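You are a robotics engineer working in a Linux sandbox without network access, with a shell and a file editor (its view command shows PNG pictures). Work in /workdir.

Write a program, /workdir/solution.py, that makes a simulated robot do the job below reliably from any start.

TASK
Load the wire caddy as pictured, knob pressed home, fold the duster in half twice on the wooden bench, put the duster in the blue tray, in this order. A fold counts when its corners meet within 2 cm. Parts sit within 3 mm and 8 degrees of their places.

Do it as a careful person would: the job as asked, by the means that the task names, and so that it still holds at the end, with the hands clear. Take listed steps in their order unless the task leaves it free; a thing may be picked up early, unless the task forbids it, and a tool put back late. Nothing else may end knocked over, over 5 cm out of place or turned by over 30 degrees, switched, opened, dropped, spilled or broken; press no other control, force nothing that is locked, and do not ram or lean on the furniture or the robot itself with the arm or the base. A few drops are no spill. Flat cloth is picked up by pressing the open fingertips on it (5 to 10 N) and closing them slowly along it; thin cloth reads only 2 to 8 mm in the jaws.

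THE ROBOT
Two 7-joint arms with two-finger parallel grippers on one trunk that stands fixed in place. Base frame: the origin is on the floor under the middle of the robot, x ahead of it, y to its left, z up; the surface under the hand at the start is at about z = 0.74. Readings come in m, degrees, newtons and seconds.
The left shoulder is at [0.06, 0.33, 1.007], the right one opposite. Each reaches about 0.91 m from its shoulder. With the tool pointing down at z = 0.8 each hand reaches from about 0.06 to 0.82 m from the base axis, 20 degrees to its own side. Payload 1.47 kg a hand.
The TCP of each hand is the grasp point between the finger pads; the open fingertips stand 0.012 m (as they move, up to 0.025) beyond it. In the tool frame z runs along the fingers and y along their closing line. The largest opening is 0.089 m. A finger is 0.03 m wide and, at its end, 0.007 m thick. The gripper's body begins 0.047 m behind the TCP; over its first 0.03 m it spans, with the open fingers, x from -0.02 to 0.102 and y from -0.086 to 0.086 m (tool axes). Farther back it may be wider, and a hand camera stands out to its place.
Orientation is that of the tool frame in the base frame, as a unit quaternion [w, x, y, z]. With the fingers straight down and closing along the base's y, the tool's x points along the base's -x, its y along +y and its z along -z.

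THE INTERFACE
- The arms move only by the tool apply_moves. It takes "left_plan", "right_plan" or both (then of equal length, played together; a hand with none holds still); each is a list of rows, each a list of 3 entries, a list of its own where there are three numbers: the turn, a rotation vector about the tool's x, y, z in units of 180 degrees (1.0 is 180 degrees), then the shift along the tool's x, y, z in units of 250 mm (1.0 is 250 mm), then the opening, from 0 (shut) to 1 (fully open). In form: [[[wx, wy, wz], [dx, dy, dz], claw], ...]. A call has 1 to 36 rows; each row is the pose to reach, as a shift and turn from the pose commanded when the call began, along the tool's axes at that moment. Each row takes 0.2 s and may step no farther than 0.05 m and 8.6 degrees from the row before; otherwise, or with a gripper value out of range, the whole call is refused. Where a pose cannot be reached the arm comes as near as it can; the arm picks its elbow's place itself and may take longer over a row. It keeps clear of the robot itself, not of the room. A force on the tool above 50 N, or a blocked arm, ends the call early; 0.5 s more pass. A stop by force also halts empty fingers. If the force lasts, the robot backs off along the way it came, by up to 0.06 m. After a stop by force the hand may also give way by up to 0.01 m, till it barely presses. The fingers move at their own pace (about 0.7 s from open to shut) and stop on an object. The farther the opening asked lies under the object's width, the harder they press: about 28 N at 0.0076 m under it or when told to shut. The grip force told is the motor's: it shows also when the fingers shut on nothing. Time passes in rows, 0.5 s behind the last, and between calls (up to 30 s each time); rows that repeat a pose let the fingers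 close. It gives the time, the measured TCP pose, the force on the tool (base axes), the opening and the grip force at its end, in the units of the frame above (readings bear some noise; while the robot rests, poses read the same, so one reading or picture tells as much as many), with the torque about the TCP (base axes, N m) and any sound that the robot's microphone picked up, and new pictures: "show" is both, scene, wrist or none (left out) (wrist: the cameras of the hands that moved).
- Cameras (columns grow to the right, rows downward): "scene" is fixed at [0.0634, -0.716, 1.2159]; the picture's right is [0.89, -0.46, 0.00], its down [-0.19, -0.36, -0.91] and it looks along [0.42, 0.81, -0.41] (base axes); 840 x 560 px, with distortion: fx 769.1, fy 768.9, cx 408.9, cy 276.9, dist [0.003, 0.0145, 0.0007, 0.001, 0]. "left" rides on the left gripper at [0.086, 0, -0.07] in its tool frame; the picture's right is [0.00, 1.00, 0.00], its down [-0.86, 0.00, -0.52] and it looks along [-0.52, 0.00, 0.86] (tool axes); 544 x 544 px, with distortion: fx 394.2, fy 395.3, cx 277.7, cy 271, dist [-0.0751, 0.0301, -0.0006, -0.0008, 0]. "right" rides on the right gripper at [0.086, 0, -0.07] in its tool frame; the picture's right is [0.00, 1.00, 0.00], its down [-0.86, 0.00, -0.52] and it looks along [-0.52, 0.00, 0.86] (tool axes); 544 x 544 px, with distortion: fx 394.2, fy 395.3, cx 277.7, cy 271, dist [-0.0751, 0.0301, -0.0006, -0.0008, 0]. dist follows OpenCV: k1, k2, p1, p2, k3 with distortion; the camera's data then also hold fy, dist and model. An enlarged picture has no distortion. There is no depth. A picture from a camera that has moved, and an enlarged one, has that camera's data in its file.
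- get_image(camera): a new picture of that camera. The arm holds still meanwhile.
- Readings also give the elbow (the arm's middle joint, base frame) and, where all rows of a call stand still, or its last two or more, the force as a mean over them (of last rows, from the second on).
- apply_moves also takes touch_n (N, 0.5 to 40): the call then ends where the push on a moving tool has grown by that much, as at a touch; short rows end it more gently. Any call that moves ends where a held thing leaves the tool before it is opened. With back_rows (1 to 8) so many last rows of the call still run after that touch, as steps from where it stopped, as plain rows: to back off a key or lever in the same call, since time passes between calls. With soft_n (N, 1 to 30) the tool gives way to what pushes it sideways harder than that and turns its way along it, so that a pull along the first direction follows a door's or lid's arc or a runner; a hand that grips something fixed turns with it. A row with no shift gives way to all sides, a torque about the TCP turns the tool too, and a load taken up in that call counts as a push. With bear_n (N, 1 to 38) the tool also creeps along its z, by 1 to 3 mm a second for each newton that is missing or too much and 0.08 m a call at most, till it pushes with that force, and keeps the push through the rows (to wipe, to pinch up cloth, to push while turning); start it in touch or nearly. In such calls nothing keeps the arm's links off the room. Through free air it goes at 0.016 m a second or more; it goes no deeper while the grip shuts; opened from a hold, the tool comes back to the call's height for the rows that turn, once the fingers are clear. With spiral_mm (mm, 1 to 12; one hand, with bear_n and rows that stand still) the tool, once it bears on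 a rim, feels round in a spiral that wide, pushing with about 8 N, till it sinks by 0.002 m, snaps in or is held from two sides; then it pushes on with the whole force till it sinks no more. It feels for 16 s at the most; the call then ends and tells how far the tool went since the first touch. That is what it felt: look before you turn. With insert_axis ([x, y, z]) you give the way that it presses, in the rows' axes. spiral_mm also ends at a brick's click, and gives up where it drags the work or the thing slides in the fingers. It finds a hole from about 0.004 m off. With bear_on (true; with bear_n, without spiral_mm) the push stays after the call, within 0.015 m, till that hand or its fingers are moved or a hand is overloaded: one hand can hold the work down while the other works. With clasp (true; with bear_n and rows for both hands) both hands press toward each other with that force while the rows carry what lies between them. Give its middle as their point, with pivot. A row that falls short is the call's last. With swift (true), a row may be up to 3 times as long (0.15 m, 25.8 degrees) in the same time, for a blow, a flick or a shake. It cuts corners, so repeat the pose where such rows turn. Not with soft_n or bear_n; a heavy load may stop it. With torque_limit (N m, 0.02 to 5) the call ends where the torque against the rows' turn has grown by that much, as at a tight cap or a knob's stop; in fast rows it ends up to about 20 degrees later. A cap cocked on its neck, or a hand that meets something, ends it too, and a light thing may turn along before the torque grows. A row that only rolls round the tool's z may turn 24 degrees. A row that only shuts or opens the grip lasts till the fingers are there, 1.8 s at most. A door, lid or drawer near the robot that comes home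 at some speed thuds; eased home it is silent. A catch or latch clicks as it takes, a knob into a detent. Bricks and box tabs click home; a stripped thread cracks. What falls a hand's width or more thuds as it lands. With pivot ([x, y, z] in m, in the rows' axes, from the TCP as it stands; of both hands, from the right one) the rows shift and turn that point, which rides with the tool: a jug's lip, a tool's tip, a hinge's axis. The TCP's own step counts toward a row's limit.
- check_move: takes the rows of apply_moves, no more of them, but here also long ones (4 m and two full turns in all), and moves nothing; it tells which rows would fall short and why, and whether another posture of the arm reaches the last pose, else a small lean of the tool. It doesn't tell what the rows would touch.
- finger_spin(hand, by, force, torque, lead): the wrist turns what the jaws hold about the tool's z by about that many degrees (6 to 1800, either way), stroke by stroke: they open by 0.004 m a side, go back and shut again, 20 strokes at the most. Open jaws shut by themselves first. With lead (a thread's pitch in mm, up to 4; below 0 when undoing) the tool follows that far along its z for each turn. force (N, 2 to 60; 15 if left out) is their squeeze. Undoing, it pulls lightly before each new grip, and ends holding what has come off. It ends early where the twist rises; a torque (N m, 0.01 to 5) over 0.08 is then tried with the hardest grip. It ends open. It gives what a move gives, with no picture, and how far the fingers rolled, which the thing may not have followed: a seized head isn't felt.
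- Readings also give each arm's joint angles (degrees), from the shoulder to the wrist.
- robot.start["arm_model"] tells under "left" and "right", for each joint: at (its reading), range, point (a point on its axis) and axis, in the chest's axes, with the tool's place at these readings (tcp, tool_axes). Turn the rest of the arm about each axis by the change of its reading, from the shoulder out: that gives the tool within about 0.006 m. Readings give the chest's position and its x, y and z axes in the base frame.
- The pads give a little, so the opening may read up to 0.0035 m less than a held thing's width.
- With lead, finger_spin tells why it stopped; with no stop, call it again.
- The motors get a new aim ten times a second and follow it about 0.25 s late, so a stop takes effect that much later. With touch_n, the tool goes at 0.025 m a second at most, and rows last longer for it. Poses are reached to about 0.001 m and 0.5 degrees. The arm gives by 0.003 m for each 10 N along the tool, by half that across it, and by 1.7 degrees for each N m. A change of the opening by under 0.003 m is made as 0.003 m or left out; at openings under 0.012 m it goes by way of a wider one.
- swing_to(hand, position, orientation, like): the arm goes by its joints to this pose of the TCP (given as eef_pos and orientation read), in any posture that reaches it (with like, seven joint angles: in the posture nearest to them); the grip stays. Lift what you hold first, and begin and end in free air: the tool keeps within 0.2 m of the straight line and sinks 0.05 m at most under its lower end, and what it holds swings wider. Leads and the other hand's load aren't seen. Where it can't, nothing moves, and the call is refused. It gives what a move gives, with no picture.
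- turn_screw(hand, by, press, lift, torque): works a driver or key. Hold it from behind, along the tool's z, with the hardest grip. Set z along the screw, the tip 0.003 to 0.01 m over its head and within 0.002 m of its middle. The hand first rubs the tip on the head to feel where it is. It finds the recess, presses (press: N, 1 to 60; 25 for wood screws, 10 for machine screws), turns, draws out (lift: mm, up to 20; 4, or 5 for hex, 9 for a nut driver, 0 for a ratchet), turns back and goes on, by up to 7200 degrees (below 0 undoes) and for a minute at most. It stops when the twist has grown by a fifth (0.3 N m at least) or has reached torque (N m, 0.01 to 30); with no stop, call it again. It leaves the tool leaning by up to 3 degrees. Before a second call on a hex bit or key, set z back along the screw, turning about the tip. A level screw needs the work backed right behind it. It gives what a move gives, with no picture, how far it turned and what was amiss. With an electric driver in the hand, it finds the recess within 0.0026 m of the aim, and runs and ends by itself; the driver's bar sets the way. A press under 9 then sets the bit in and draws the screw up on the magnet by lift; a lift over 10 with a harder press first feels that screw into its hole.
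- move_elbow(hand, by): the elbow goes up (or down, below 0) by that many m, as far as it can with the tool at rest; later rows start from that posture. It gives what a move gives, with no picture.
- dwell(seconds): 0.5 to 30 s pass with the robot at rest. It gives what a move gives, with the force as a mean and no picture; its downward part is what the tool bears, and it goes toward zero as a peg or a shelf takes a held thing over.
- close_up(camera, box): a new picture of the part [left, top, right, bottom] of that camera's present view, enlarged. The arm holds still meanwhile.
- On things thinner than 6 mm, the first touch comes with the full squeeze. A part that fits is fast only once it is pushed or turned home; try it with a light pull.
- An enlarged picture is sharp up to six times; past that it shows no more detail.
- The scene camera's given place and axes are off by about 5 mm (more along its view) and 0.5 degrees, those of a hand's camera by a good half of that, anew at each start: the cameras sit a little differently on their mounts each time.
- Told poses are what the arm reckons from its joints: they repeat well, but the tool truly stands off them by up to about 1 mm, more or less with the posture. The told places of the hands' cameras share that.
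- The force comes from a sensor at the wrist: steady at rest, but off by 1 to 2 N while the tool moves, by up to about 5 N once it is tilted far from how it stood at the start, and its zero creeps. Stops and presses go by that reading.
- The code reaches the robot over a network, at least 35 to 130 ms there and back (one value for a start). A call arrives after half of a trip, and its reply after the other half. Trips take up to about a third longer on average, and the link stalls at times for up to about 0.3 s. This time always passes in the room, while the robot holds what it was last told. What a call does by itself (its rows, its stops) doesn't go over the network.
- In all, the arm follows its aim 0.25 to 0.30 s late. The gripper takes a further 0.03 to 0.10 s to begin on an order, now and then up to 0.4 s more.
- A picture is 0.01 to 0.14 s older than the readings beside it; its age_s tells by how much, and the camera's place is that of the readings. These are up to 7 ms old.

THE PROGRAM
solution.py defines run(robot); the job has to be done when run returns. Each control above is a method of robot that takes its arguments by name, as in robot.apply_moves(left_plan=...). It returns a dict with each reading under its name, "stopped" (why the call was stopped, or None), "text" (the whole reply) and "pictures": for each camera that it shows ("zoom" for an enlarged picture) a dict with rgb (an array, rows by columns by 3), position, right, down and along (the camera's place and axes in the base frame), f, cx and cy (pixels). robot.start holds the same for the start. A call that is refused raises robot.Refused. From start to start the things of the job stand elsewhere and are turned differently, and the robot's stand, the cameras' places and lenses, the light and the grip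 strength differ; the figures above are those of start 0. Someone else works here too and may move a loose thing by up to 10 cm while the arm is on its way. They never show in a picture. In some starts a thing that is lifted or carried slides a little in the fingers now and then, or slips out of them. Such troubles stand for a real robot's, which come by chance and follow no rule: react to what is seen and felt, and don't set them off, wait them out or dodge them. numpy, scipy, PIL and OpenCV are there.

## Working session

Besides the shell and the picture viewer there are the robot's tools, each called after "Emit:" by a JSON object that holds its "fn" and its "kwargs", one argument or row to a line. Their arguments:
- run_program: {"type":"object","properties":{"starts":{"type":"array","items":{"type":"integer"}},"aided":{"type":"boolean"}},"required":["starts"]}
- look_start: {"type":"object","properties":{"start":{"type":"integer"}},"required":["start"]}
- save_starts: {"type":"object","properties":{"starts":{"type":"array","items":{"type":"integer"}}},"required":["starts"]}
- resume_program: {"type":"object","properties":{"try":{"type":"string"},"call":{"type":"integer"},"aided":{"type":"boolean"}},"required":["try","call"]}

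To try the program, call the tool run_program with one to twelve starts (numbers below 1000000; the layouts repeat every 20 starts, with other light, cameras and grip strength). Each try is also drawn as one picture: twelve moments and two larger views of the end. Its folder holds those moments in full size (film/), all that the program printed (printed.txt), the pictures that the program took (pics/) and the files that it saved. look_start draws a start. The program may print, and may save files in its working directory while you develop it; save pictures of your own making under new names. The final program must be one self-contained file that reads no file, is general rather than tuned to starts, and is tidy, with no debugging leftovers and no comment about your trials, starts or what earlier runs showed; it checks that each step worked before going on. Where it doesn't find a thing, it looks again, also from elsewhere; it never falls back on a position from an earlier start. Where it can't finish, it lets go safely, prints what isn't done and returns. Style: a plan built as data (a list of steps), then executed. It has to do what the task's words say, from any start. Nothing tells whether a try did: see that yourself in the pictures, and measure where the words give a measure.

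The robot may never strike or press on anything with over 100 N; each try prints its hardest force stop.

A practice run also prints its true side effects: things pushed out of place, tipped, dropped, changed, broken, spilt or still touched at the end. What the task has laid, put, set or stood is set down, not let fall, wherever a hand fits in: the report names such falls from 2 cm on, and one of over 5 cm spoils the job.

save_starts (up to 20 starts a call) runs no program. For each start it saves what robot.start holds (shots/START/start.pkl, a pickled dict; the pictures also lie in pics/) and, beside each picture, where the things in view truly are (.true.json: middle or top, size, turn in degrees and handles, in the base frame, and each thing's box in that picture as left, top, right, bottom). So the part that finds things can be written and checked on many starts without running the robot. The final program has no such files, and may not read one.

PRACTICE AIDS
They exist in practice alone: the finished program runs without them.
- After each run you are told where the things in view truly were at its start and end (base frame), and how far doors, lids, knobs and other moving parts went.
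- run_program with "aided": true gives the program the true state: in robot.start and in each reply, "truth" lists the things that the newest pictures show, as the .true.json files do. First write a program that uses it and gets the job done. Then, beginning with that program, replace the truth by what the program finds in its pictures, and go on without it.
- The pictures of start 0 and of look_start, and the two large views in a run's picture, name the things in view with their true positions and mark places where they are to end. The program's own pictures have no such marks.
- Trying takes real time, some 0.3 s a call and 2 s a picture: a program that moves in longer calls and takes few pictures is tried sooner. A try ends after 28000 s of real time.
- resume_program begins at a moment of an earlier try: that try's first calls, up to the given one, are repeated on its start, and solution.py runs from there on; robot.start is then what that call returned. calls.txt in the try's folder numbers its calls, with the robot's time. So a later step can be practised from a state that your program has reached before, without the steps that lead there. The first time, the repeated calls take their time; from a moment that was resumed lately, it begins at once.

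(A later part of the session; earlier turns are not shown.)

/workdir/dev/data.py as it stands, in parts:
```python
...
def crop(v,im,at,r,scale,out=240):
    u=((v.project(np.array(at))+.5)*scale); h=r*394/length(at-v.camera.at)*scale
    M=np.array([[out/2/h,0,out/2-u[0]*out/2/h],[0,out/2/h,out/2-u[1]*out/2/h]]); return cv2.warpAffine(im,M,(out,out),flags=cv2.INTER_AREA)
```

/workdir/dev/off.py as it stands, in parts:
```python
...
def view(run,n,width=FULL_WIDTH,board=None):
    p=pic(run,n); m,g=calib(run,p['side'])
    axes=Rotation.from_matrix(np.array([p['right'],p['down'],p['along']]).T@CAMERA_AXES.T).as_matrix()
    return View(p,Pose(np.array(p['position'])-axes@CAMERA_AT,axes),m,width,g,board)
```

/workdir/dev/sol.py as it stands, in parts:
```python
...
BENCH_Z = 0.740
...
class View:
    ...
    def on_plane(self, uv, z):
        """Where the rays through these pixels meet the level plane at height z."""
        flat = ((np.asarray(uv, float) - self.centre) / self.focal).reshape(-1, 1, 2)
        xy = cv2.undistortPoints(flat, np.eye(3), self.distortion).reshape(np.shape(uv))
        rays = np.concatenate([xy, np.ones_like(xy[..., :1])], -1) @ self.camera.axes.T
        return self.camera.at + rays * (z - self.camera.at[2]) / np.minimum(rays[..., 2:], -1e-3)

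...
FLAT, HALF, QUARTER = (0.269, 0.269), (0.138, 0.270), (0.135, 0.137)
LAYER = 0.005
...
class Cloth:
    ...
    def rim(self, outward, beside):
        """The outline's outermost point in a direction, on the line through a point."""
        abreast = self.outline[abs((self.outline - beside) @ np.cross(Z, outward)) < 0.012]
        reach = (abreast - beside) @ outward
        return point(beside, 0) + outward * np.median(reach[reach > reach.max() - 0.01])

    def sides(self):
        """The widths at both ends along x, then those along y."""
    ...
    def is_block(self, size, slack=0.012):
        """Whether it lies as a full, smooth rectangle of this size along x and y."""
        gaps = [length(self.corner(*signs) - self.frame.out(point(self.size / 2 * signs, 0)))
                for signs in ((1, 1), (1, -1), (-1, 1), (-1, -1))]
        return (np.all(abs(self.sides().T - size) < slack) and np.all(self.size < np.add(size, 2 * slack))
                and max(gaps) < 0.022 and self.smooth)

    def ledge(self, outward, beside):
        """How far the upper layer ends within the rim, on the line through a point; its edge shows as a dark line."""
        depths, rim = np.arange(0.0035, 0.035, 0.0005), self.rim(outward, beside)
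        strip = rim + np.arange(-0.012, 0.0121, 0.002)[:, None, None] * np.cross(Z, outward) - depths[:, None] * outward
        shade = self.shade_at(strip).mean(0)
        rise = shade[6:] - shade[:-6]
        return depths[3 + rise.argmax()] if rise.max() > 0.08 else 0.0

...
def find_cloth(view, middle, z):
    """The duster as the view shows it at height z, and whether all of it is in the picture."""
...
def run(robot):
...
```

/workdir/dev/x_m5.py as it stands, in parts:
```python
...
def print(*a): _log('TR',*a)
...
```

Emit:
{"fn": "run_program", "kwargs": {
  "starts": [436,437,438,439,440,441,442,443,444,445,446,447]
}}

```text
start 436: the program ran to its end; ended at 409 s after 220 calls; force stops 0; side effects: none; picture: runs/054_start436/film.png
truly, at the start (base frame, m): wire reel middle [0.413, 0.399, 0.763], turned 27.0 degrees; wire reel middle [0.408, 0.211, 0.763], turned -90.0 degrees; wire reel middle [0.296, 0.421, 0.763], turned 31.0 degrees; wire reel middle [0.408, 0.295, 0.763], turned -90.0 degrees; wire reel middle [0.299, 0.178, 0.763], turned 179.0 degrees; wire reel middle [0.304, 0.275, 0.763], turned 57.0 degrees; top bar middle [0.469, 0.317, 0.758], turned -90.0 degrees; knob middle [0.469, 0.187, 0.759], turned -90.0 degrees; duster middle [0.46, 0.001, 0.758], its own corners [[0.4, 0.015, 0.743], [0.442, -0.067, 0.743], [0.553, -0.081, 0.743], [0.481, 0.15, 0.746]], 44% lying open; wooden bench top [0.645, 0.015, 0.74], turned -90.0 degrees; blue tray top [0.404, -0.377, 0.744], turned -90.0 degrees; wire caddy leaflet middle [0.717, 0.006, 0.873], turned -91.0 degrees; red plug middle [0.519, 0.476, 0.746], turned -1.0 degrees; red plug middle [0.561, 0.476, 0.746], turned -179.0 degrees; red lead middle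 [0.54, 0.558, 0.743]; black plug middle [0.594, 0.476, 0.746], turned -1.0 degrees
truly, at the end (base frame, m): wire reel middle [0.546, 0.361, 0.775], turned -7.0 degrees; wire reel middle [0.545, 0.295, 0.775], turned 63.0 degrees; wire reel middle [0.546, 0.23, 0.775], turned 25.0 degrees; wire reel middle [0.546, 0.361, 0.799], turned -136.0 degrees; wire reel middle [0.545, 0.295, 0.799], turned 179.0 degrees; wire reel middle [0.545, 0.23, 0.799], turned 57.0 degrees; top bar middle [0.546, 0.296, 0.818], turned -90.0 degrees; knob middle [0.546, 0.295, 0.834], turned -90.0 degrees; duster middle [0.403, -0.374, 0.756], its own corners [[0.341, -0.429, 0.766], [0.342, -0.437, 0.747], [0.339, -0.439, 0.753], [0.339, -0.441, 0.763]], 26% lying open; wooden bench top [0.645, 0.015, 0.74], turned -90.0 degrees; blue tray top [0.404, -0.377, 0.744], turned -90.0 degrees; blue tray middle [0.404, -0.377, 0.752], turned -90.0 degrees; red plug middle [0.519, 0.476, 0.746], turned -1.0 degrees; wire caddy board middle [0.44, 0.295, 0.748], turned -90.0 degrees; red plug middle [0.561, 0.476, 0.746], turned -179.0 degrees; red lead middle [0.54, 0.558, 0.743]
The caddy is loaded, and the duster lies folded in the tray.

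start 437: the program ran to its end; ended at 363 s after 202 calls; force stops 0; side effects: none; picture: runs/054_start437/film.png
truly, at the start (base frame, m): wire reel middle [0.458, 0.479, 0.763], turned -90.0 degrees; wire reel middle [0.458, 0.311, 0.763], turned -90.0 degrees; wire reel middle [0.393, 0.492, 0.763], turned 8.0 degrees; wire reel middle [0.458, 0.395, 0.763], turned -90.0 degrees; wire reel middle [0.362, 0.276, 0.763], turned -57.0 degrees; wire reel middle [0.372, 0.422, 0.763], turned -177.0 degrees; top bar middle [0.519, 0.417, 0.758], turned -90.0 degrees; knob middle [0.41, 0.377, 0.759], turned -175.0 degrees; duster middle [0.51, 0.101, 0.758], its own corners [[0.45, 0.115, 0.743], [0.492, 0.033, 0.743], [0.603, 0.019, 0.743], [0.531, 0.25, 0.746]], 44% lying open; wooden bench top [0.695, 0.115, 0.74], turned -90.0 degrees; blue tray top [0.445, -0.254, 0.744], turned -90.0 degrees; wire caddy board middle [0.49, 0.395, 0.748], turned -90.0 degrees; wire caddy middle [0.595, 0.395, 0.793], turned -90.0 degrees; wire caddy leaflet middle [0.772, 0.147, 0.873], turned -89.0 degrees; red plug middle [0.569, 0.576, 0.746], turned -1.0 degrees; blue tray middle [0.445, -0.254, 0.752], turned -90.0 degrees
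truly, at the end (base frame, m): wire reel middle [0.596, 0.462, 0.775], turned -120.0 degrees; wire reel middle [0.596, 0.395, 0.775], turned -90.0 degrees; wire reel middle [0.595, 0.33, 0.775], turned 8.0 degrees; wire reel middle [0.596, 0.461, 0.799], turned -59.0 degrees; wire reel middle [0.596, 0.396, 0.799], turned -57.0 degrees; wire reel middle [0.595, 0.33, 0.799], turned -177.0 degrees; top bar middle [0.595, 0.396, 0.818], turned -90.0 degrees; knob middle [0.596, 0.396, 0.834], turned -172.0 degrees; duster middle [0.447, -0.247, 0.756], its own corners [[0.384, -0.303, 0.765], [0.385, -0.308, 0.747], [0.384, -0.31, 0.752], [0.381, -0.313, 0.76]], 27% lying open; wooden bench top [0.695, 0.115, 0.74], turned -90.0 degrees; blue tray top [0.445, -0.254, 0.744], turned -90.0 degrees; wire caddy board middle [0.49, 0.395, 0.748], turned -90.0 degrees; blue tray middle [0.445, -0.254, 0.752], turned -90.0 degrees; red plug middle [0.569, 0.576, 0.746], turned -1.0 degrees; wire caddy middle [0.596, 0.396, 0.793], turned -90.0 degrees; red plug middle [0.611, 0.576, 0.746], turned -179.0 degrees
The caddy is loaded, and the duster lies folded in the tray.

start 438: the program ran to its end; ended at 368 s after 205 calls; force stops 0; side effects: none; picture: runs/054_start438/film.png
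truly, at the start (base frame, m): wire reel middle [0.458, 0.479, 0.763], turned -90.0 degrees; wire reel middle [0.456, 0.291, 0.763], turned -94.0 degrees; wire reel middle [0.378, 0.479, 0.763], turned -90.0 degrees; wire reel middle [0.458, 0.395, 0.763], turned -90.0 degrees; wire reel middle [0.347, 0.319, 0.763], turned 169.0 degrees; wire reel middle [0.341, 0.406, 0.763], turned 24.0 degrees; top bar middle [0.519, 0.417, 0.758], turned -90.0 degrees; knob middle [0.508, 0.306, 0.759], turned -46.0 degrees; duster middle [0.51, 0.101, 0.758], its own corners [[0.45, 0.115, 0.743], [0.492, 0.033, 0.743], [0.603, 0.019, 0.743], [0.531, 0.25, 0.746]], 44% lying open; wooden bench top [0.695, 0.115, 0.74], turned -90.0 degrees; blue tray top [0.437, -0.26, 0.744], turned -81.0 degrees; wire caddy board middle [0.49, 0.395, 0.748], turned -90.0 degrees; wire caddy middle [0.595, 0.395, 0.793], turned -90.0 degrees; red plug middle [0.569, 0.576, 0.746], turned -1.0 degrees; red plug middle [0.611, 0.576, 0.746], turned -179.0 degrees; wire caddy leaflet middle [0.768, 0.119, 0.873], turned -92.0 degrees
truly, at the end (base frame, m): wire reel middle [0.596, 0.462, 0.775], turned -90.0 degrees; wire reel middle [0.596, 0.396, 0.775], turned -64.0 degrees; wire reel middle [0.596, 0.33, 0.775], turned -90.0 degrees; wire reel middle [0.596, 0.461, 0.799], turned -90.0 degrees; wire reel middle [0.595, 0.396, 0.799], turned 168.0 degrees; wire reel middle [0.596, 0.33, 0.799], turned 17.0 degrees; top bar middle [0.596, 0.396, 0.818], turned -90.0 degrees; knob middle [0.595, 0.396, 0.834], turned -46.0 degrees; duster middle [0.436, -0.255, 0.756], its own corners [[0.379, -0.317, 0.767], [0.384, -0.324, 0.747], [0.382, -0.326, 0.752], [0.381, -0.33, 0.762]], 26%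 lying open; wooden bench top [0.695, 0.115, 0.74], turned -90.0 degrees; blue tray top [0.437, -0.26, 0.744], turned -81.0 degrees; wire caddy board middle [0.49, 0.395, 0.748], turned -90.0 degrees; blue tray middle [0.437, -0.26, 0.752], turned -81.0 degrees; red plug middle [0.569, 0.576, 0.746], turned -1.0 degrees; wire caddy middle [0.595, 0.396, 0.793], turned -90.0 degrees; red plug middle [0.611, 0.576, 0.746], turned -179.0 degrees
The caddy is loaded, and the duster lies folded in the tray.

start 439: the program ran to its end; ended at 449 s after 238 calls; force stops 0; side effects: none; picture: runs/054_start439/film.png
truly, at the start (base frame, m): wire reel middle [0.508, 0.529, 0.763], turned -90.0 degrees; wire reel middle [0.494, 0.346, 0.763], turned -52.0 degrees; wire reel middle [0.404, 0.561, 0.763], turned -5.0 degrees; wire reel middle [0.48, 0.459, 0.763], turned 161.0 degrees; wire reel middle [0.427, 0.385, 0.763], turned 79.0 degrees; wire reel middle [0.399, 0.461, 0.763], turned 36.0 degrees; top bar middle [0.569, 0.467, 0.758], turned -90.0 degrees; knob middle [0.514, 0.603, 0.75], turned -1.0 degrees; duster middle [0.56, 0.151, 0.758], its own corners [[0.5, 0.165, 0.743], [0.542, 0.083, 0.743], [0.653, 0.069, 0.743], [0.581, 0.3, 0.746]], 44% lying open; wooden bench top [0.745, 0.165, 0.74], turned -90.0 degrees; blue tray top [0.49, -0.195, 0.744], turned -97.0 degrees; wire caddy board middle [0.54, 0.445, 0.748], turned -90.0 degrees; blue tray middle [0.49, -0.195, 0.752], turned -97.0 degrees; wire caddy middle [0.645, 0.445, 0.793], turned -90.0 degrees; red plug middle [0.619, 0.626, 0.746], turned -1.0 degrees; wire caddy leaflet middle [0.811, 0.156, 0.873], turned -92.0 degrees
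truly, at the end (base frame, m): wire reel middle [0.646, 0.512, 0.775], turned -90.0 degrees; wire reel middle [0.646, 0.445, 0.775], turned -53.0 degrees; wire reel middle [0.646, 0.38, 0.775], turned -9.0 degrees; wire reel middle [0.645, 0.512, 0.799], turned 162.0 degrees; wire reel middle [0.646, 0.445, 0.799], turned 80.0 degrees; wire reel middle [0.647, 0.38, 0.799], turned 37.0 degrees; top bar middle [0.646, 0.446, 0.818], turned -90.0 degrees; knob middle [0.646, 0.446, 0.834], turned -109.0 degrees; duster middle [0.49, -0.187, 0.756], its own corners [[0.423, -0.236, 0.765], [0.426, -0.238, 0.747], [0.417, -0.243, 0.751], [0.419, -0.249, 0.758]], 27% lying open; wooden bench top [0.745, 0.165, 0.74], turned -90.0 degrees; blue tray top [0.49, -0.195, 0.744], turned -97.0 degrees; wire caddy board middle [0.54, 0.445, 0.748], turned -90.0 degrees; wire caddy middle [0.646, 0.446, 0.793], turned -90.0 degrees; blue tray middle [0.49, -0.195, 0.752], turned -97.0 degrees; red plug middle [0.619, 0.626, 0.746], turned -1.0 degrees
The caddy is loaded, and the duster lies folded in the tray.

start 440: the program ran to its end; ended at 388 s after 207 calls; force stops 0; side effects: none; picture: runs/054_start440/film.png
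truly, at the start (base frame, m): wire reel middle [0.408, 0.529, 0.763], turned -90.0 degrees; wire reel middle [0.424, 0.344, 0.763], turned -171.0 degrees; wire reel middle [0.281, 0.517, 0.76], turned -162.0 degrees; wire reel middle [0.398, 0.469, 0.763], turned -7.0 degrees; wire reel middle [0.321, 0.338, 0.763], turned 103.0 degrees; wire reel middle [0.328, 0.445, 0.763], turned -90.0 degrees; top bar middle [0.469, 0.467, 0.758], turned -90.0 degrees; knob middle [0.355, 0.397, 0.759], turned -98.0 degrees; duster middle [0.46, 0.151, 0.758], its own corners [[0.4, 0.165, 0.743], [0.442, 0.083, 0.743], [0.553, 0.069, 0.743], [0.481, 0.3, 0.746]], 44% lying open; wooden bench top [0.645, 0.165, 0.74], turned -90.0 degrees; blue tray top [0.39, -0.197, 0.744], turned -88.0 degrees; wire caddy board middle [0.44, 0.445, 0.748], turned -90.0 degrees; wire caddy leaflet middle [0.726, 0.152, 0.873], turned -89.0 degrees; wire caddy middle [0.545, 0.445, 0.793], turned -90.0 degrees; blue tray middle [0.39, -0.197, 0.752], turned -88.0 degrees; red plug middle [0.519, 0.626, 0.746], turned -1.0 degrees
truly, at the end (base frame, m): wire reel middle [0.546, 0.512, 0.775], turned -90.0 degrees; wire reel middle [0.546, 0.445, 0.775], turned -170.0 degrees; wire reel middle [0.546, 0.38, 0.775], turned -90.0 degrees; wire reel middle [0.546, 0.512, 0.799], turned -7.0 degrees; wire reel middle [0.546, 0.445, 0.799], turned 103.0 degrees; wire reel middle [0.546, 0.38, 0.799], turned -90.0 degrees; top bar middle [0.546, 0.445, 0.818], turned -90.0 degrees; knob middle [0.546, 0.446, 0.834], turned -98.0 degrees; duster middle [0.391, -0.192, 0.756], its own corners [[0.332, -0.249, 0.767], [0.329, -0.254, 0.747], [0.327, -0.255, 0.752], [0.332, -0.263, 0.764]],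 28% lying open; wooden bench top [0.645, 0.165, 0.74], turned -90.0 degrees; blue tray top [0.39, -0.197, 0.744], turned -88.0 degrees; wire caddy board middle [0.44, 0.445, 0.748], turned -90.0 degrees; wire caddy middle [0.546, 0.446, 0.793], turned -90.0 degrees; red plug middle [0.519, 0.626, 0.746], turned -1.0 degrees; red plug middle [0.561, 0.626, 0.746], turned -179.0 degrees; blue tray middle [0.39, -0.197, 0.752], turned -88.0 degrees
The caddy is loaded, and the duster lies folded in the tray.

start 441: the program ran to its end; ended at 474 s after 248 calls; force stops 0; side effects: none; picture: runs/054_start441/film.png
truly, at the start (base frame, m): wire reel middle [0.408, 0.429, 0.763], turned -90.0 degrees; wire reel middle [0.449, 0.491, 0.759], turned -2.0 degrees; wire reel middle [0.279, 0.463, 0.759], turned -16.0 degrees; wire reel middle [0.408, 0.345, 0.763], turned -90.0 degrees; wire reel middle [0.373, 0.247, 0.763], turned 178.0 degrees; wire reel middle [0.299, 0.364, 0.763], turned 95.0 degrees; top bar middle [0.469, 0.367, 0.758], turned -90.0 degrees; knob middle [0.365, 0.489, 0.75], turned 2.0 degrees; duster middle [0.46, 0.051, 0.758], its own corners [[0.4, 0.065, 0.743], [0.442, -0.017, 0.743], [0.553, -0.031, 0.743], [0.481, 0.2, 0.746]], 44% lying open; wooden bench top [0.645, 0.065, 0.74], turned -90.0 degrees; blue tray top [0.398, -0.299, 0.744], turned -88.0 degrees; wire caddy leaflet middle [0.707, 0.031, 0.873], turned -90.0 degrees; red plug middle [0.519, 0.526, 0.746], turned -1.0 degrees; wire caddy board middle [0.44, 0.345, 0.748], turned -90.0 degrees; red plug middle [0.561, 0.526, 0.746], turned -179.0 degrees; wire caddy middle [0.545, 0.345, 0.793], turned -90.0 degrees
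truly, at the end (base frame, m): wire reel middle [0.545, 0.411, 0.775], turned -90.0 degrees; wire reel middle [0.546, 0.346, 0.775], turned -2.0 degrees; wire reel middle [0.545, 0.28, 0.775], turned 180.0 degrees; wire reel middle [0.546, 0.411, 0.799], turned -90.0 degrees; wire reel middle [0.546, 0.345, 0.799], turned 174.0 degrees; wire reel middle [0.546, 0.28, 0.799], turned 94.0 degrees; top bar middle [0.546, 0.345, 0.818], turned -90.0 degrees; knob middle [0.546, 0.345, 0.834], turned -149.0 degrees; duster middle [0.396, -0.292, 0.756], its own corners [[0.339, -0.352, 0.768], [0.34, -0.358, 0.748], [0.338, -0.359, 0.753], [0.339, -0.366, 0.763]], 26% lying open; blue tray top [0.398, -0.299, 0.744], turned -88.0 degrees; wire caddy board middle [0.44, 0.345, 0.748], turned -90.0 degrees; blue tray middle [0.398, -0.299, 0.752], turned -88.0 degrees; red plug middle [0.519, 0.526, 0.746], turned -1.0 degrees; wire caddy middle [0.546, 0.345, 0.793], turned -90.0 degrees; red lead middle [0.54, 0.608, 0.743]; blue plug middle [0.669, 0.526, 0.746], turned -1.0 degrees
The caddy is loaded, and the duster lies folded in the tray.

start 442: the program ran to its end; ended at 398 s after 214 calls; force stops 0; side effects: none; picture: runs/054_start442/film.png
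truly, at the start (base frame, m): wire reel middle [0.493, 0.552, 0.763], turned 86.0 degrees; wire reel middle [0.492, 0.314, 0.763], turned -177.0 degrees; wire reel middle [0.428, 0.529, 0.763], turned -90.0 degrees; wire reel middle [0.508, 0.445, 0.763], turned -90.0 degrees; wire reel middle [0.383, 0.305, 0.76], turned 54.0 degrees; wire reel middle [0.433, 0.409, 0.763], turned 26.0 degrees; top bar middle [0.569, 0.467, 0.758], turned -90.0 degrees; knob middle [0.564, 0.361, 0.759], turned -54.0 degrees; duster middle [0.56, 0.151, 0.758], its own corners [[0.5, 0.165, 0.743], [0.542, 0.083, 0.743], [0.653, 0.069, 0.743], [0.581, 0.3, 0.746]], 44% lying open; wooden bench top [0.745, 0.165, 0.74], turned -90.0 degrees; blue tray top [0.508, -0.216, 0.744], turned -90.0 degrees; wire caddy board middle [0.54, 0.445, 0.748], turned -90.0 degrees; blue tray middle [0.508, -0.216, 0.752], turned -90.0 degrees; wire caddy middle [0.645, 0.445, 0.793], turned -90.0 degrees; red plug middle [0.619, 0.626, 0.746], turned -1.0 degrees; wire caddy leaflet middle [0.824, 0.125, 0.873], turned -91.0 degrees
truly, at the end (base frame, m): wire reel middle [0.646, 0.512, 0.775], turned 70.0 degrees; wire reel middle [0.646, 0.446, 0.775], turned -177.0 degrees; wire reel middle [0.646, 0.38, 0.775], turned -90.0 degrees; wire reel middle [0.646, 0.512, 0.799], turned -90.0 degrees; wire reel middle [0.645, 0.445, 0.799], turned 97.0 degrees; wire reel middle [0.645, 0.38, 0.799], turned 24.0 degrees; top bar middle [0.645, 0.446, 0.818], turned -90.0 degrees; knob middle [0.646, 0.445, 0.834], turned -54.0 degrees; duster middle [0.507, -0.209, 0.756], its own corners [[0.444, -0.263, 0.765], [0.444, -0.27, 0.747], [0.443, -0.272, 0.753], [0.443, -0.277, 0.761]], 26%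 lying open; wooden bench top [0.745, 0.165, 0.74], turned -90.0 degrees; blue tray top [0.508, -0.216, 0.744], turned -90.0 degrees; wire caddy board middle [0.54, 0.445, 0.748], turned -90.0 degrees; wire caddy middle [0.646, 0.445, 0.793], turned -90.0 degrees; blue tray middle [0.508, -0.216, 0.752], turned -90.0 degrees; red plug middle [0.619, 0.626, 0.746], turned -1.0 degrees
The caddy is loaded, and the duster lies folded in the tray.

start 443: the program ran to its end; ended at 468 s after 250 calls; force stops 0; side effects: none; picture: runs/054_start443/film.png
truly, at the start (base frame, m): wire reel middle [0.463, 0.492, 0.763], turned 175.0 degrees; wire reel middle [0.508, 0.311, 0.763], turned -90.0 degrees; wire reel middle [0.379, 0.515, 0.759], turned 121.0 degrees; wire reel middle [0.508, 0.395, 0.763], turned -90.0 degrees; wire reel middle [0.432, 0.283, 0.763], turned -178.0 degrees; wire reel middle [0.381, 0.372, 0.76], turned 90.0 degrees; top bar middle [0.569, 0.417, 0.758], turned -90.0 degrees; knob middle [0.381, 0.433, 0.75], turned -89.0 degrees; duster middle [0.56, 0.101, 0.758], its own corners [[0.5, 0.115, 0.743], [0.542, 0.033, 0.743], [0.653, 0.019, 0.743], [0.581, 0.25, 0.746]], 44% lying open; wooden bench top [0.745, 0.115, 0.74], turned -90.0 degrees; blue tray top [0.481, -0.267, 0.744], turned -93.0 degrees; wire caddy board middle [0.54, 0.395, 0.748], turned -90.0 degrees; wire caddy leaflet middle [0.825, 0.08, 0.873], turned -87.0 degrees; blue tray middle [0.481, -0.267, 0.752], turned -93.0 degrees; wire caddy middle [0.645, 0.395, 0.793], turned -90.0 degrees
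truly, at the end (base frame, m): wire reel middle [0.645, 0.462, 0.775], turned 175.0 degrees; wire reel middle [0.646, 0.395, 0.775], turned -90.0 degrees; wire reel middle [0.646, 0.33, 0.775], turned -162.0 degrees; wire reel middle [0.645, 0.461, 0.799], turned -89.0 degrees; wire reel middle [0.645, 0.395, 0.799], turned -178.0 degrees; wire reel middle [0.645, 0.33, 0.799], turned 170.0 degrees; top bar middle [0.646, 0.396, 0.818], turned -90.0 degrees; knob middle [0.646, 0.396, 0.834], turned -116.0 degrees; duster middle [0.477, -0.264, 0.757], its own corners [[0.408, -0.313, 0.766], [0.412, -0.32, 0.747], [0.408, -0.317, 0.752], [0.407, -0.326, 0.759]], 26% lying open; wooden bench top [0.745, 0.115, 0.74], turned -90.0 degrees; blue tray top [0.481, -0.267, 0.744], turned -93.0 degrees; wire caddy board middle [0.54, 0.395, 0.748], turned -90.0 degrees; blue tray middle [0.481, -0.267, 0.752], turned -93.0 degrees; red plug middle [0.619, 0.576, 0.746], turned -1.0 degrees; wire caddy middle [0.646, 0.396, 0.793], turned -90.0 degrees; red plug middle [0.661, 0.576, 0.746], turned -179.0 degrees
The caddy is loaded, and the duster lies folded in the tray.

start 444: the program ran to its end; ended at 386 s after 214 calls; force stops 0; side effects: none; picture: runs/054_start444/film.png
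truly, at the start (base frame, m): wire reel middle [0.436, 0.418, 0.763], turned -5.0 degrees; wire reel middle [0.477, 0.221, 0.763], turned -101.0 degrees; wire reel middle [0.347, 0.419, 0.763], turned 162.0 degrees; wire reel middle [0.458, 0.345, 0.763], turned -90.0 degrees; wire reel middle [0.354, 0.275, 0.763], turned 32.0 degrees; wire reel middle [0.378, 0.345, 0.763], turned -90.0 degrees; top bar middle [0.528, 0.438, 0.758], turned 96.0 degrees; knob middle [0.37, 0.19, 0.75], turned -174.0 degrees; duster middle [0.51, 0.051, 0.758], its own corners [[0.45, 0.065, 0.743], [0.492, -0.017, 0.743], [0.603, -0.031, 0.743], [0.531, 0.2, 0.746]], 44% lying open; wooden bench top [0.695, 0.065, 0.74], turned -90.0 degrees; blue tray top [0.435, -0.298, 0.744], turned -89.0 degrees; wire caddy board middle [0.49, 0.345, 0.748], turned -90.0 degrees; red plug middle [0.569, 0.526, 0.746], turned -1.0 degrees; wire caddy middle [0.595, 0.345, 0.793], turned -90.0 degrees; red plug middle [0.611, 0.526, 0.746], turned -179.0 degrees; red lead middle [0.59, 0.608, 0.743]
truly, at the end (base frame, m): wire reel middle [0.595, 0.412, 0.775], turned -5.0 degrees; wire reel middle [0.595, 0.346, 0.775], turned -100.0 degrees; wire reel middle [0.596, 0.28, 0.775], turned 162.0 degrees; wire reel middle [0.596, 0.413, 0.799], turned -90.0 degrees; wire reel middle [0.596, 0.346, 0.799], turned 32.0 degrees; wire reel middle [0.595, 0.281, 0.799], turned -90.0 degrees; top bar middle [0.596, 0.346, 0.818], turned 90.0 degrees; knob middle [0.596, 0.346, 0.834], turned -60.0 degrees; duster middle [0.435, -0.292, 0.756], its own corners [[0.369, -0.348, 0.765], [0.37, -0.352, 0.747], [0.371, -0.356, 0.752], [0.375, -0.361, 0.759]], 27% lying open; wooden bench top [0.695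, 0.065, 0.74], turned -90.0 degrees; blue tray top [0.435, -0.298, 0.744], turned -89.0 degrees; wire caddy board middle [0.49, 0.345, 0.748], turned -90.0 degrees; blue tray middle [0.435, -0.298, 0.752], turned -89.0 degrees; red plug middle [0.569, 0.526, 0.746], turned -1.0 degrees; wire caddy middle [0.596, 0.346, 0.793], turned -90.0 degrees; red plug middle [0.611, 0.526, 0.746], turned -179.0 degrees
The caddy is loaded, and the duster lies folded in the tray.

start 445: the program ran to its end; ended at 1515 s after 694 calls; force stops 0; side effects: none; picture: runs/054_start445/film.png
truly, at the start (base frame, m): wire reel middle [0.489, 0.395, 0.763], turned -171.0 degrees; wire reel middle [0.508, 0.211, 0.763], turned -90.0 degrees; wire reel middle [0.404, 0.44, 0.76], turned -73.0 degrees; wire reel middle [0.498, 0.294, 0.763], turned 123.0 degrees; wire reel middle [0.415, 0.181, 0.763], turned -24.0 degrees; wire reel middle [0.409, 0.292, 0.763], turned -76.0 degrees; top bar middle [0.569, 0.317, 0.758], turned -90.0 degrees; knob middle [0.534, 0.151, 0.748], turned -110.0 degrees; duster middle [0.56, 0.001, 0.758], its own corners [[0.5, 0.015, 0.743], [0.542, -0.067, 0.743], [0.653, -0.081, 0.743], [0.581, 0.15, 0.746]], 44% lying open; wooden bench top [0.745, 0.015, 0.74], turned -90.0 degrees; blue tray top [0.494, -0.341, 0.744], turned -97.0 degrees; wire caddy board middle [0.54, 0.295, 0.748], turned -90.0 degrees; wire caddy middle [0.645, 0.295, 0.793], turned -90.0 degrees; red plug middle [0.619, 0.476, 0.746], turned -1.0 degrees; red plug middle [0.661, 0.476, 0.746], turned -179.0 degrees; black plug middle [0.694, 0.476, 0.746], turned -1.0 degrees
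truly, at the end (base frame, m): wire reel middle [0.646, 0.361, 0.775], turned -171.0 degrees; wire reel middle [0.646, 0.295, 0.775], turned -103.0 degrees; wire reel middle [0.646, 0.229, 0.775], turned -73.0 degrees; wire reel middle [0.646, 0.361, 0.799], turned 123.0 degrees; wire reel middle [0.645, 0.295, 0.799], turned -24.0 degrees; wire reel middle [0.646, 0.229, 0.799], turned -76.0 degrees; top bar middle [0.646, 0.295, 0.818], turned -90.0 degrees; knob middle [0.646, 0.295, 0.834], turned -109.0 degrees; duster middle [0.496, -0.331, 0.757], its own corners [[0.433, -0.388, 0.766], [0.431, -0.403, 0.759], [0.428, -0.384, 0.753], [0.431, -0.382, 0.747]], 26% lying open; wooden bench top [0.745, 0.015, 0.74], turned -90.0 degrees; blue tray top [0.494, -0.341, 0.744], turned -97.0 degrees; blue tray middle [0.494, -0.341, 0.752], turned -97.0 degrees; wire caddy board middle [0.54, 0.295, 0.748], turned -90.0 degrees; red plug middle [0.619, 0.476, 0.746], turned -1.0 degrees; red lead middle [0.64, 0.558, 0.743]; red plug middle [0.661, 0.476, 0.746], turned -179.0 degrees
The caddy is loaded, and the duster lies folded in the tray.

start 446: the program ran to its end; ended at 438 s after 220 calls; force stops 0; side effects: none; picture: runs/054_start446/film.png
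truly, at the start (base frame, m): wire reel middle [0.408, 0.529, 0.763], turned -90.0 degrees; wire reel middle [0.432, 0.345, 0.763], turned -145.0 degrees; wire reel middle [0.343, 0.588, 0.76], turned -42.0 degrees; wire reel middle [0.408, 0.445, 0.763], turned -90.0 degrees; wire reel middle [0.299, 0.357, 0.763], turned 57.0 degrees; wire reel middle [0.317, 0.469, 0.763], turned -100.0 degrees; top bar middle [0.469, 0.467, 0.758], turned -90.0 degrees; knob middle [0.522, 0.316, 0.759], turned 46.0 degrees; duster middle [0.46, 0.151, 0.758], its own corners [[0.4, 0.165, 0.743], [0.442, 0.083, 0.743], [0.553, 0.069, 0.743], [0.481, 0.3, 0.746]], 44% lying open; wooden bench top [0.645, 0.165, 0.74], turned -90.0 degrees; blue tray top [0.383, -0.193, 0.744], turned -92.0 degrees; wire caddy leaflet middle [0.716, 0.169, 0.873], turned -93.0 degrees; wire caddy board middle [0.44, 0.445, 0.748], turned -90.0 degrees; wire caddy middle [0.545, 0.445, 0.793], turned -90.0 degrees; blue tray middle [0.383, -0.193, 0.752], turned -92.0 degrees; red plug middle [0.519, 0.626, 0.746], turned -1.0 degrees
truly, at the end (base frame, m): wire reel middle [0.545, 0.511, 0.775], turned -90.0 degrees; wire reel middle [0.546, 0.445, 0.775], turned -145.0 degrees; wire reel middle [0.546, 0.38, 0.775], turned -46.0 degrees; wire reel middle [0.545, 0.511, 0.799], turned -90.0 degrees; wire reel middle [0.546, 0.445, 0.799], turned 57.0 degrees; wire reel middle [0.545, 0.38, 0.799], turned -100.0 degrees; top bar middle [0.546, 0.445, 0.818], turned -90.0 degrees; knob middle [0.546, 0.445, 0.834], turned 45.0 degrees; duster middle [0.384, -0.191, 0.756], its own corners [[0.322, -0.243, 0.768], [0.318, -0.25, 0.747], [0.317, -0.251, 0.753], [0.319, -0.257, 0.763]],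 27% lying open; wooden bench top [0.645, 0.165, 0.74], turned -90.0 degrees; blue tray top [0.383, -0.193, 0.744], turned -92.0 degrees; wire caddy board middle [0.44, 0.445, 0.748], turned -90.0 degrees; wire caddy middle [0.546, 0.445, 0.793], turned -90.0 degrees; blue tray middle [0.383, -0.193, 0.752], turned -92.0 degrees; red lead middle [0.54, 0.708, 0.743]; black plug middle [0.636, 0.626, 0.746], turned -179.0 degrees
The caddy is loaded, and the duster lies folded in the tray.

start 447: the program ran to its end; ended at 474 s after 249 calls; force stops 0; side effects: none; picture: runs/054_start447/film.png
truly, at the start (base frame, m): wire reel middle [0.558, 0.529, 0.763], turned -90.0 degrees; wire reel middle [0.647, 0.298, 0.759], turned 176.0 degrees; wire reel middle [0.429, 0.582, 0.759], turned -40.0 degrees; wire reel middle [0.558, 0.445, 0.763], turned -90.0 degrees; wire reel middle [0.468, 0.299, 0.759], turned 143.0 degrees; wire reel middle [0.449, 0.454, 0.763], turned 35.0 degrees; top bar middle [0.619, 0.467, 0.758], turned -90.0 degrees; knob middle [0.529, 0.287, 0.75], turned 170.0 degrees; duster middle [0.61, 0.15, 0.758], its own corners [[0.55, 0.165, 0.743], [0.592, 0.083, 0.743], [0.704, 0.068, 0.743], [0.627, 0.282, 0.762]], 44% lying open; wooden bench top [0.795, 0.165, 0.74], turned -90.0 degrees; blue tray top [0.544, -0.212, 0.744], turned -94.0 degrees; blue tray middle [0.544, -0.212, 0.752], turned -94.0 degrees; wire caddy board middle [0.59, 0.445, 0.748], turned -90.0 degrees; wire caddy leaflet middle [0.859, 0.175, 0.873], turned -92.0 degrees; wire caddy middle [0.695, 0.445, 0.793], turned -90.0 degrees
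truly, at the end (base frame, m): wire reel middle [0.696, 0.511, 0.775], turned -89.0 degrees; wire reel middle [0.696, 0.445, 0.775], turned -169.0 degrees; wire reel middle [0.696, 0.38, 0.775], turned -96.0 degrees; wire reel middle [0.695, 0.512, 0.799], turned -89.0 degrees; wire reel middle [0.696, 0.445, 0.799], turned 137.0 degrees; wire reel middle [0.696, 0.38, 0.799], turned 52.0 degrees; top bar middle [0.696, 0.446, 0.818], turned -90.0 degrees; knob middle [0.696, 0.445, 0.834], turned 29.0 degrees; duster middle [0.543, -0.208, 0.756], its own corners [[0.476, -0.257, 0.767], [0.473, -0.259, 0.747], [0.472, -0.263, 0.753], [0.475, -0.271, 0.761]], 27% lying open; wooden bench top [0.795, 0.165, 0.74], turned -90.0 degrees; blue tray top [0.544, -0.212, 0.744], turned -94.0 degrees; wire caddy board middle [0.59, 0.445, 0.748], turned -90.0 degrees; blue tray middle [0.544, -0.212, 0.752], turned -94.0 degrees; wire caddy middle [0.696, 0.445, 0.793], turned -90.0 degrees
The caddy is loaded, and the duster lies folded in the tray.
```

```bash
cd /workdir; cat dev/mo.py; ls runs/054_start445/pics | grep png | sed 's/.png//' | tr '\n' ' '
```

```text
import sys,glob
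from PIL import Image, ImageDraw
run,lo,hi=sys.argv[1],int(sys.argv[2]),int(sys.argv[3])
size=int(sys.argv[4]) if len(sys.argv)>4 else 360
fs=[f for f in sorted(glob.glob(f'/workdir/runs/{run}/pics/*.png')) if lo<=int(f.split('/')[-1][:3])<=hi]
cols=max(1,min(len(fs),1800//size)); rows=(len(fs)+cols-1)//cols
im=Image.new('RGB',(cols*size,rows*size))
for i,f in enumerate(fs):
    x=Image.open(f).convert('RGB').resize((size,size)); ImageDraw.Draw(x).text((4,4),f.split('/')[-1],fill=(255,255,0)); im.paste(x,(i%cols*size,i//cols*size))
im.save('/tmp/mo.png'); print(len(fs))
000_left 000_right 000_scene 002_right 005_left 007_left 009_left 012_left 014_left 022_left 029_left 032_left 043_left 046_left 049_left 056_left 064_left 067_left 074_left 082_left 084_left 092_left 099_left 101_left 109_left 116_left 118_left 125_left 132_left 134_left 141_left 148_left 151_left 153_left 160_left 167_left 173_left 176_right 179_left 182_right 183_left 195_left 197_right 198_left 210_left 211_left 213_left 214_right 220_left 221_right 232_left 234_left 241_left 249_left 253_left 254_left 256_left 266_left 269_right 270_left 281_left 283_right 284_left 295_left 297_right 298_left 311_left 312_left 315_left 316_right 321_left 322_right 333_left 335_left 342_left 350_left 352_left 353_left 355_left 364_left 367_right 368_left 380_left 383_right 386_left 398_left 401_right 410_left 412_right 413_left 424_left 426_right 427_left 438_left 440_right 441_left 452_left 454_right 455_left 465_left 467_right 468_left 481_left 482_left 484_left 485_right 490_left 491_right 502_left 504_left 511_left 518_left 522_left 523_left 526_left 535_left 537_right 540_left 552_left 554_right 555_left 565_left 568_left 577_left 579_right 580_left 593_left 595_right 596_left 606_left 608_right 609_left 620_left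 621_left 623_left 624_right 629_left 630_right 640_left 642_left 650_left 657_left 661_left 662_left 664_left 673_left 675_right 676_left 687_left 689_right 690_left 700_left 701_left 703_left 704_right 710_left 711_right 719_left 721_left 728_left 735_left 737_left 740_right 742_right 750_right 757_right 
```

View /workdir/runs/054_start445/film.png

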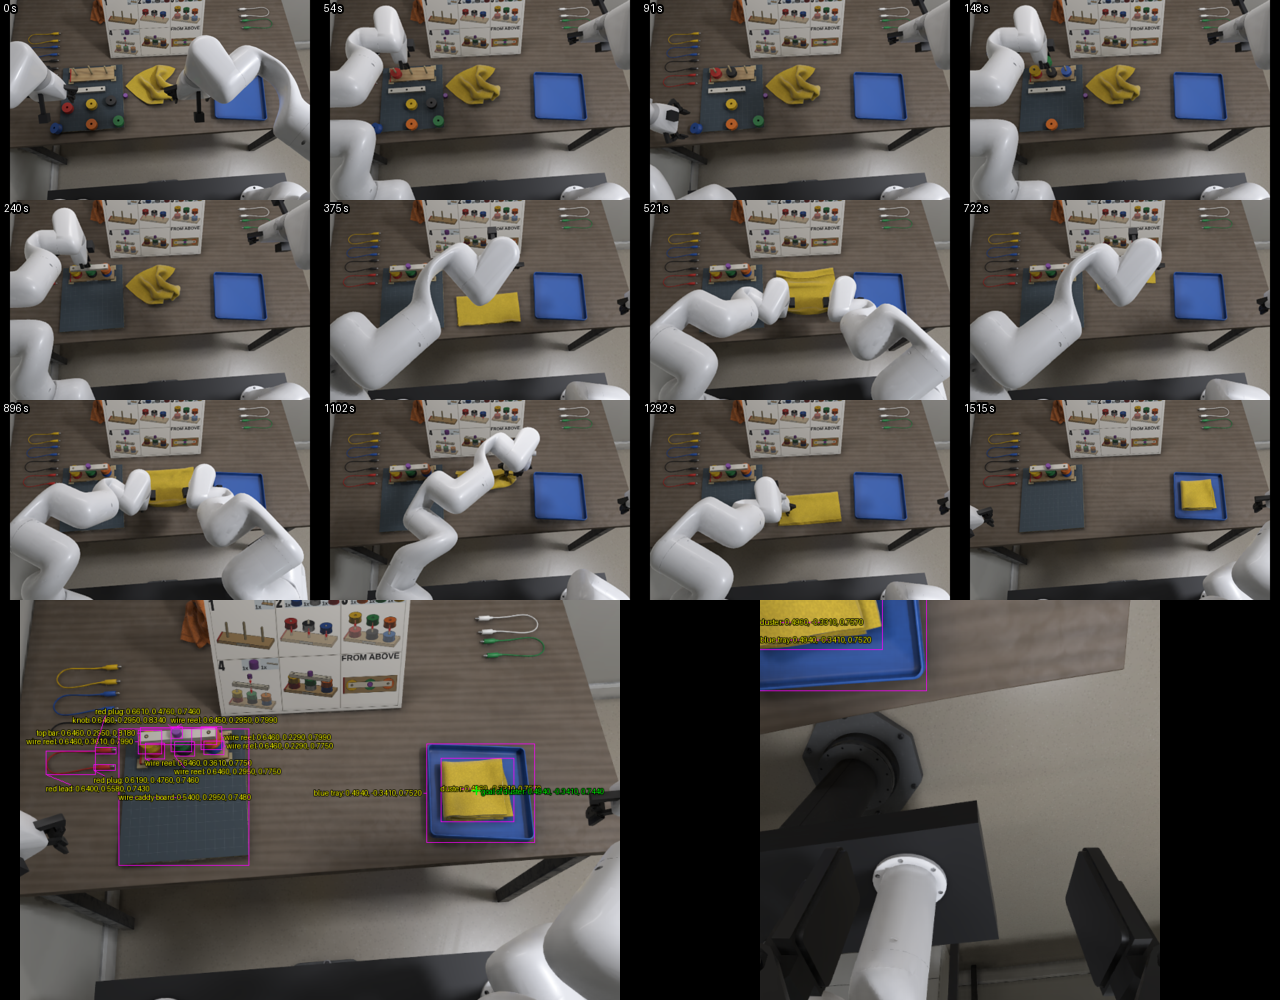

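```bash
cd /workdir && python3 - <<'EOF'
from PIL import Image, ImageDraw
names="232 241 249 253 333 342 350 352 502 511 518 522 640 650 657 661 719 728 735 737".split()
S=330
im=Image.new("RGB",(4*S,5*S))
for i,n in enumerate(names):
    x=Image.open(f"/workdir/runs/054_start445/pics/{n}_left.png").convert("RGB")
    if i%4 in(0,3): x=x.crop((100,40,440,380))
    x=x.resize((S,S)); ImageDraw.Draw(x).text((4,4),n,fill=(255,0,0))
    im.paste(x,(i%4*S,i//4*S))
im.save("/tmp/mo.png")
EOF
cat dev/off.py
```

```text
import json,glob,numpy as np
from PIL import Image
from sol import *
def pic(run,n):
    f=glob.glob(f'/workdir/runs/{run}/pics/{n:03d}_*.png') if isinstance(n,int) else [f'/workdir/runs/{run}/pics/{n}.png']
    p=json.load(open(f[0][:-4]+'.json')); p=p.get('camera',p) if not 'f' in p else p
    p['rgb']=np.array(Image.open(f[0]).convert('RGB')); p['side']=f[0][:-4].split('_')[-1]; return p
_c={}
def calib(run,side):
    if (run,side) not in _c:
        fs=sorted(glob.glob(f'/workdir/runs/{run}/pics/*_{side}.png'))
        a,b=pic(run,fs[1].split('/')[-1][:-4]),pic(run,'000_'+side)
        _c[run,side]=find_mount([a,b]),white_balance(a['rgb'])
    return _c[run,side]
def view(run,n,width=FULL_WIDTH,board=None):
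    p=pic(run,n); m,g=calib(run,p['side'])
    axes=Rotation.from_matrix(np.array([p['right'],p['down'],p['along']]).T@CAMERA_AXES.T).as_matrix()
    return View(p,Pose(np.array(p['position'])-axes@CAMERA_AT,axes),m,width,g,board)
```

View /tmp/mo.png

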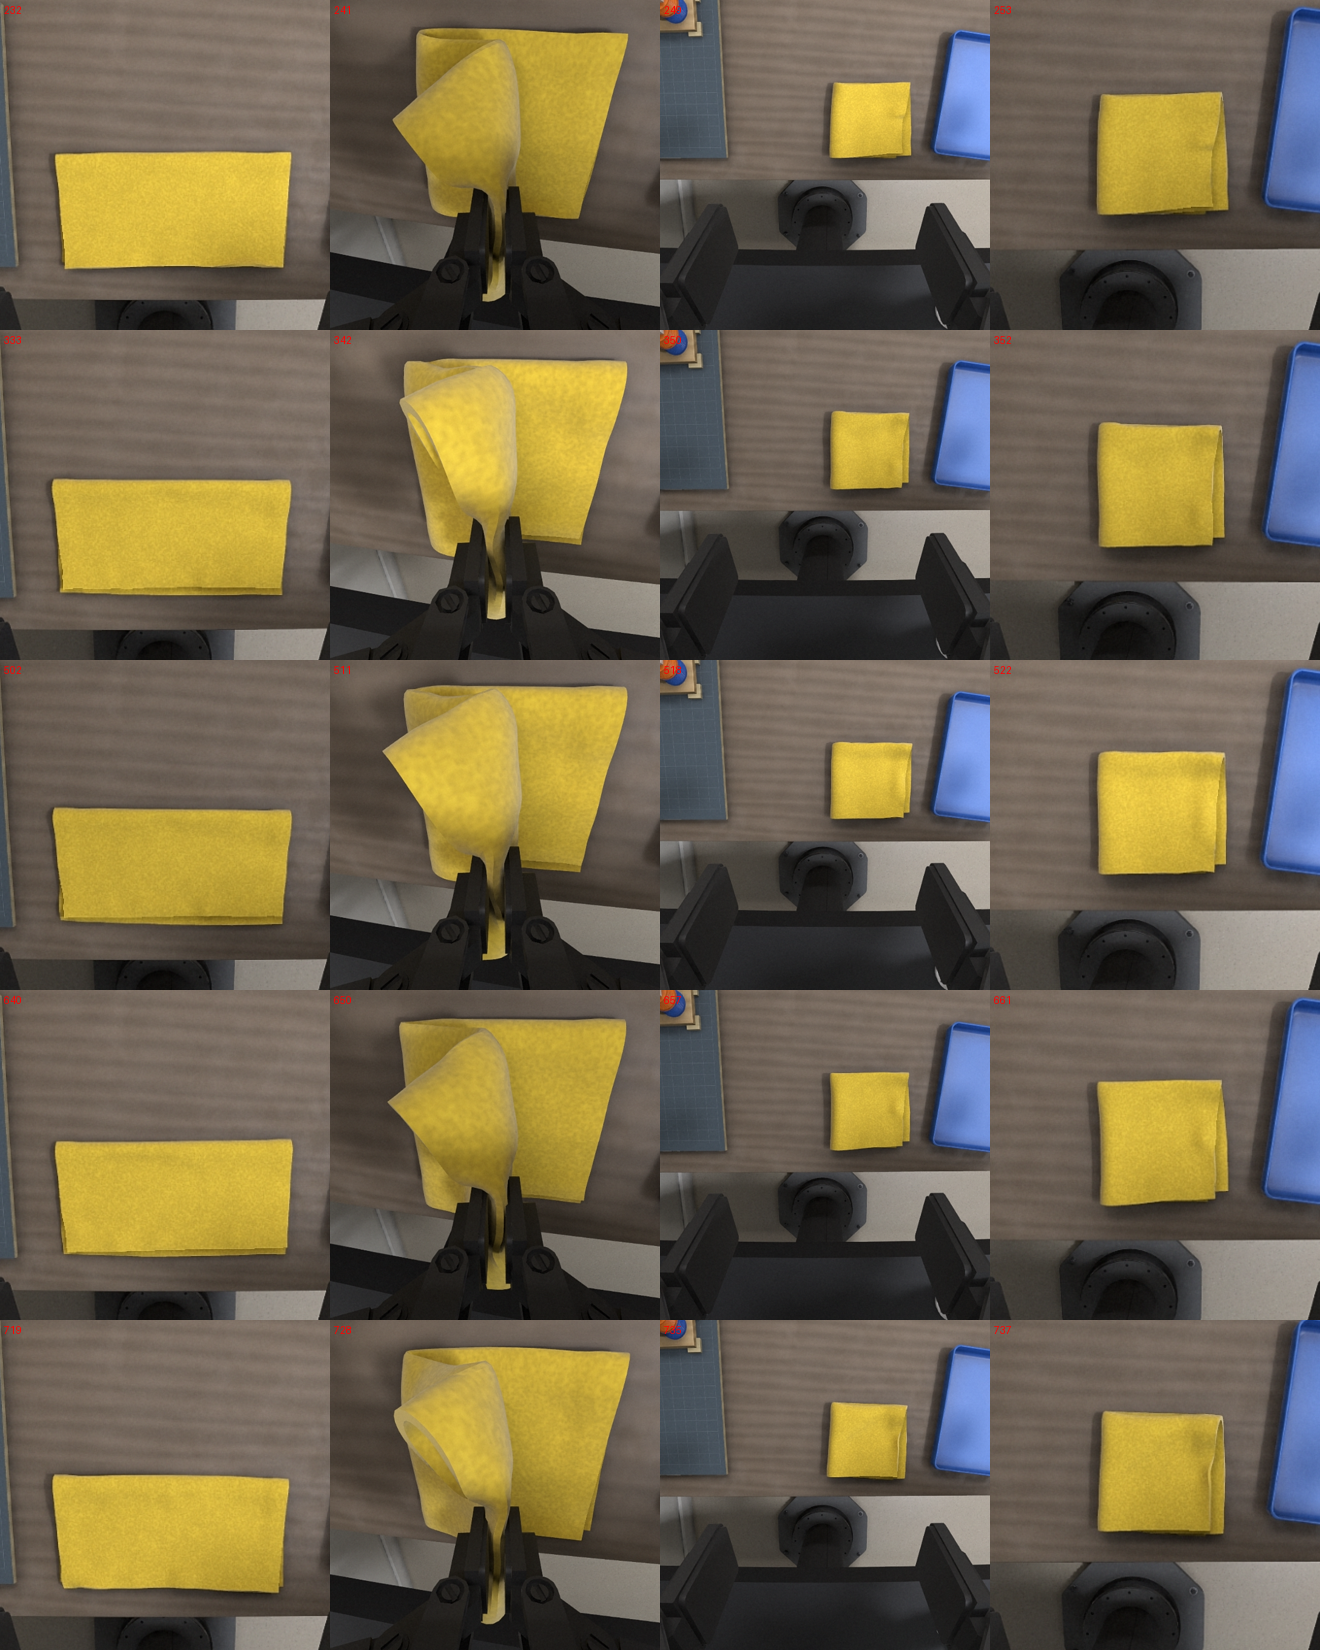

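```bash
cd /workdir/dev && cat > y1.py <<'EOF'
from off import *
import sys
def analyse(run,a,b):
    va,vb=view(run,a),view(run,b)
    mid=va.on_plane(np.array([[272.,220.]]),0.75)[0]
    c,_=find_cloth(va,mid,BENCH_Z+2*LAYER); f,_=find_cloth(vb,mid,BENCH_Z+3*LAYER)
    ahead,left=c.frame.axes[:,0],c.frame.axes[:,1]
    near=c.frame.at-ahead*0.045
    o=[(c.rim(-left,c.frame.at+ahead*k)-f.rim(-left,c.frame.at+ahead*k))@left*1000 for k in(-0.045,0,0.045)]
    print(run[-8:],a,b,'half',np.round(c.sides().ravel()*1000),'q',np.round(f.sides().ravel()*1000),np.round(f.size*1000),'blk',f.is_block(QUARTER),'cr%.3f'%f.creased,'dx %.1f'%((f.frame.at-c.frame.at)@ahead*1000),'over',np.round(o,1),'ledge %.1f'%(1000*f.ledge(-left,near)))
if __name__=='__main__':
    for a,b in((232,249),(333,350),(502,518),(640,657),(719,735)): analyse('054_start445',a,b)
EOF
python3 y1.py; cd ..; for s in 436 437 438 439 440 441 442 443 444 446 447; do echo $s $(ls runs/054_start$s/pics | grep png | sed 's/.png//' | tail -11 | tr '\n' ' '); done
```

```text
start445 232 249 half [137. 138. 272. 267.] q [135. 134. 140. 152.] [137. 153.] blk False cr0.000 dx -0.2 over [21.1 17.6 13.4] ledge 18.0
start445 333 350 half [134. 136. 275. 267.] q [141. 136. 140. 145.] [142. 146.] blk True cr0.000 dx -1.6 over [15.8 12.7  6.2] ledge 13.0
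start445 502 518 half [135. 136. 275. 269.] q [139. 134. 143. 147.] [140. 148.] blk True cr0.000 dx -0.7 over [17.7 16.  11.3] ledge 12.0
start445 640 657 half [135. 136. 274. 270.] q [140. 134. 139. 147.] [141. 149.] blk True cr0.000 dx -1.3 over [17.  15.1 10.1] ledge 13.5
start445 719 735 half [135. 137. 273. 268.] q [134. 136. 136. 146.] [137. 147.] blk True cr0.000 dx -0.0 over [10.6 10.8  6.1] ledge 15.0
436 211_left 212_right 220_left 223_left 230_left 236_left 237_left 240_right 242_right 251_right 257_right
437 188_left 189_right 198_left 200_left 207_left 213_left 215_left 218_right 221_right 229_right 238_right
438 199_left 202_left 203_left 204_left 212_left 217_left 218_left 221_right 224_right 232_right 241_right
439 227_left 228_right 237_left 239_left 247_left 252_left 253_left 258_right 261_right 269_right 278_right
440 189_left 190_right 202_left 204_left 212_left 219_left 220_left 224_right 226_right 235_right 243_right
441 238_left 239_right 246_left 248_left 255_left 263_left 267_left 270_right 273_right 281_right 288_right
442 204_left 205_right 214_left 216_left 224_left 229_left 231_left 235_right 237_right 245_right 252_right
443 243_left 244_right 253_left 255_left 262_left 268_left 270_left 273_right 275_right 284_right 290_right
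444 205_right 212_left 214_left 215_left 222_left 228_left 230_left 233_right 235_right 244_right 251_right
446 210_left 211_right 220_left 223_left 230_left 236_left 237_left 240_right 242_right 251_right 259_right
447 242_left 243_right 252_left 254_left 262_left 267_left 269_left 272_right 274_right 283_right 290_right
```

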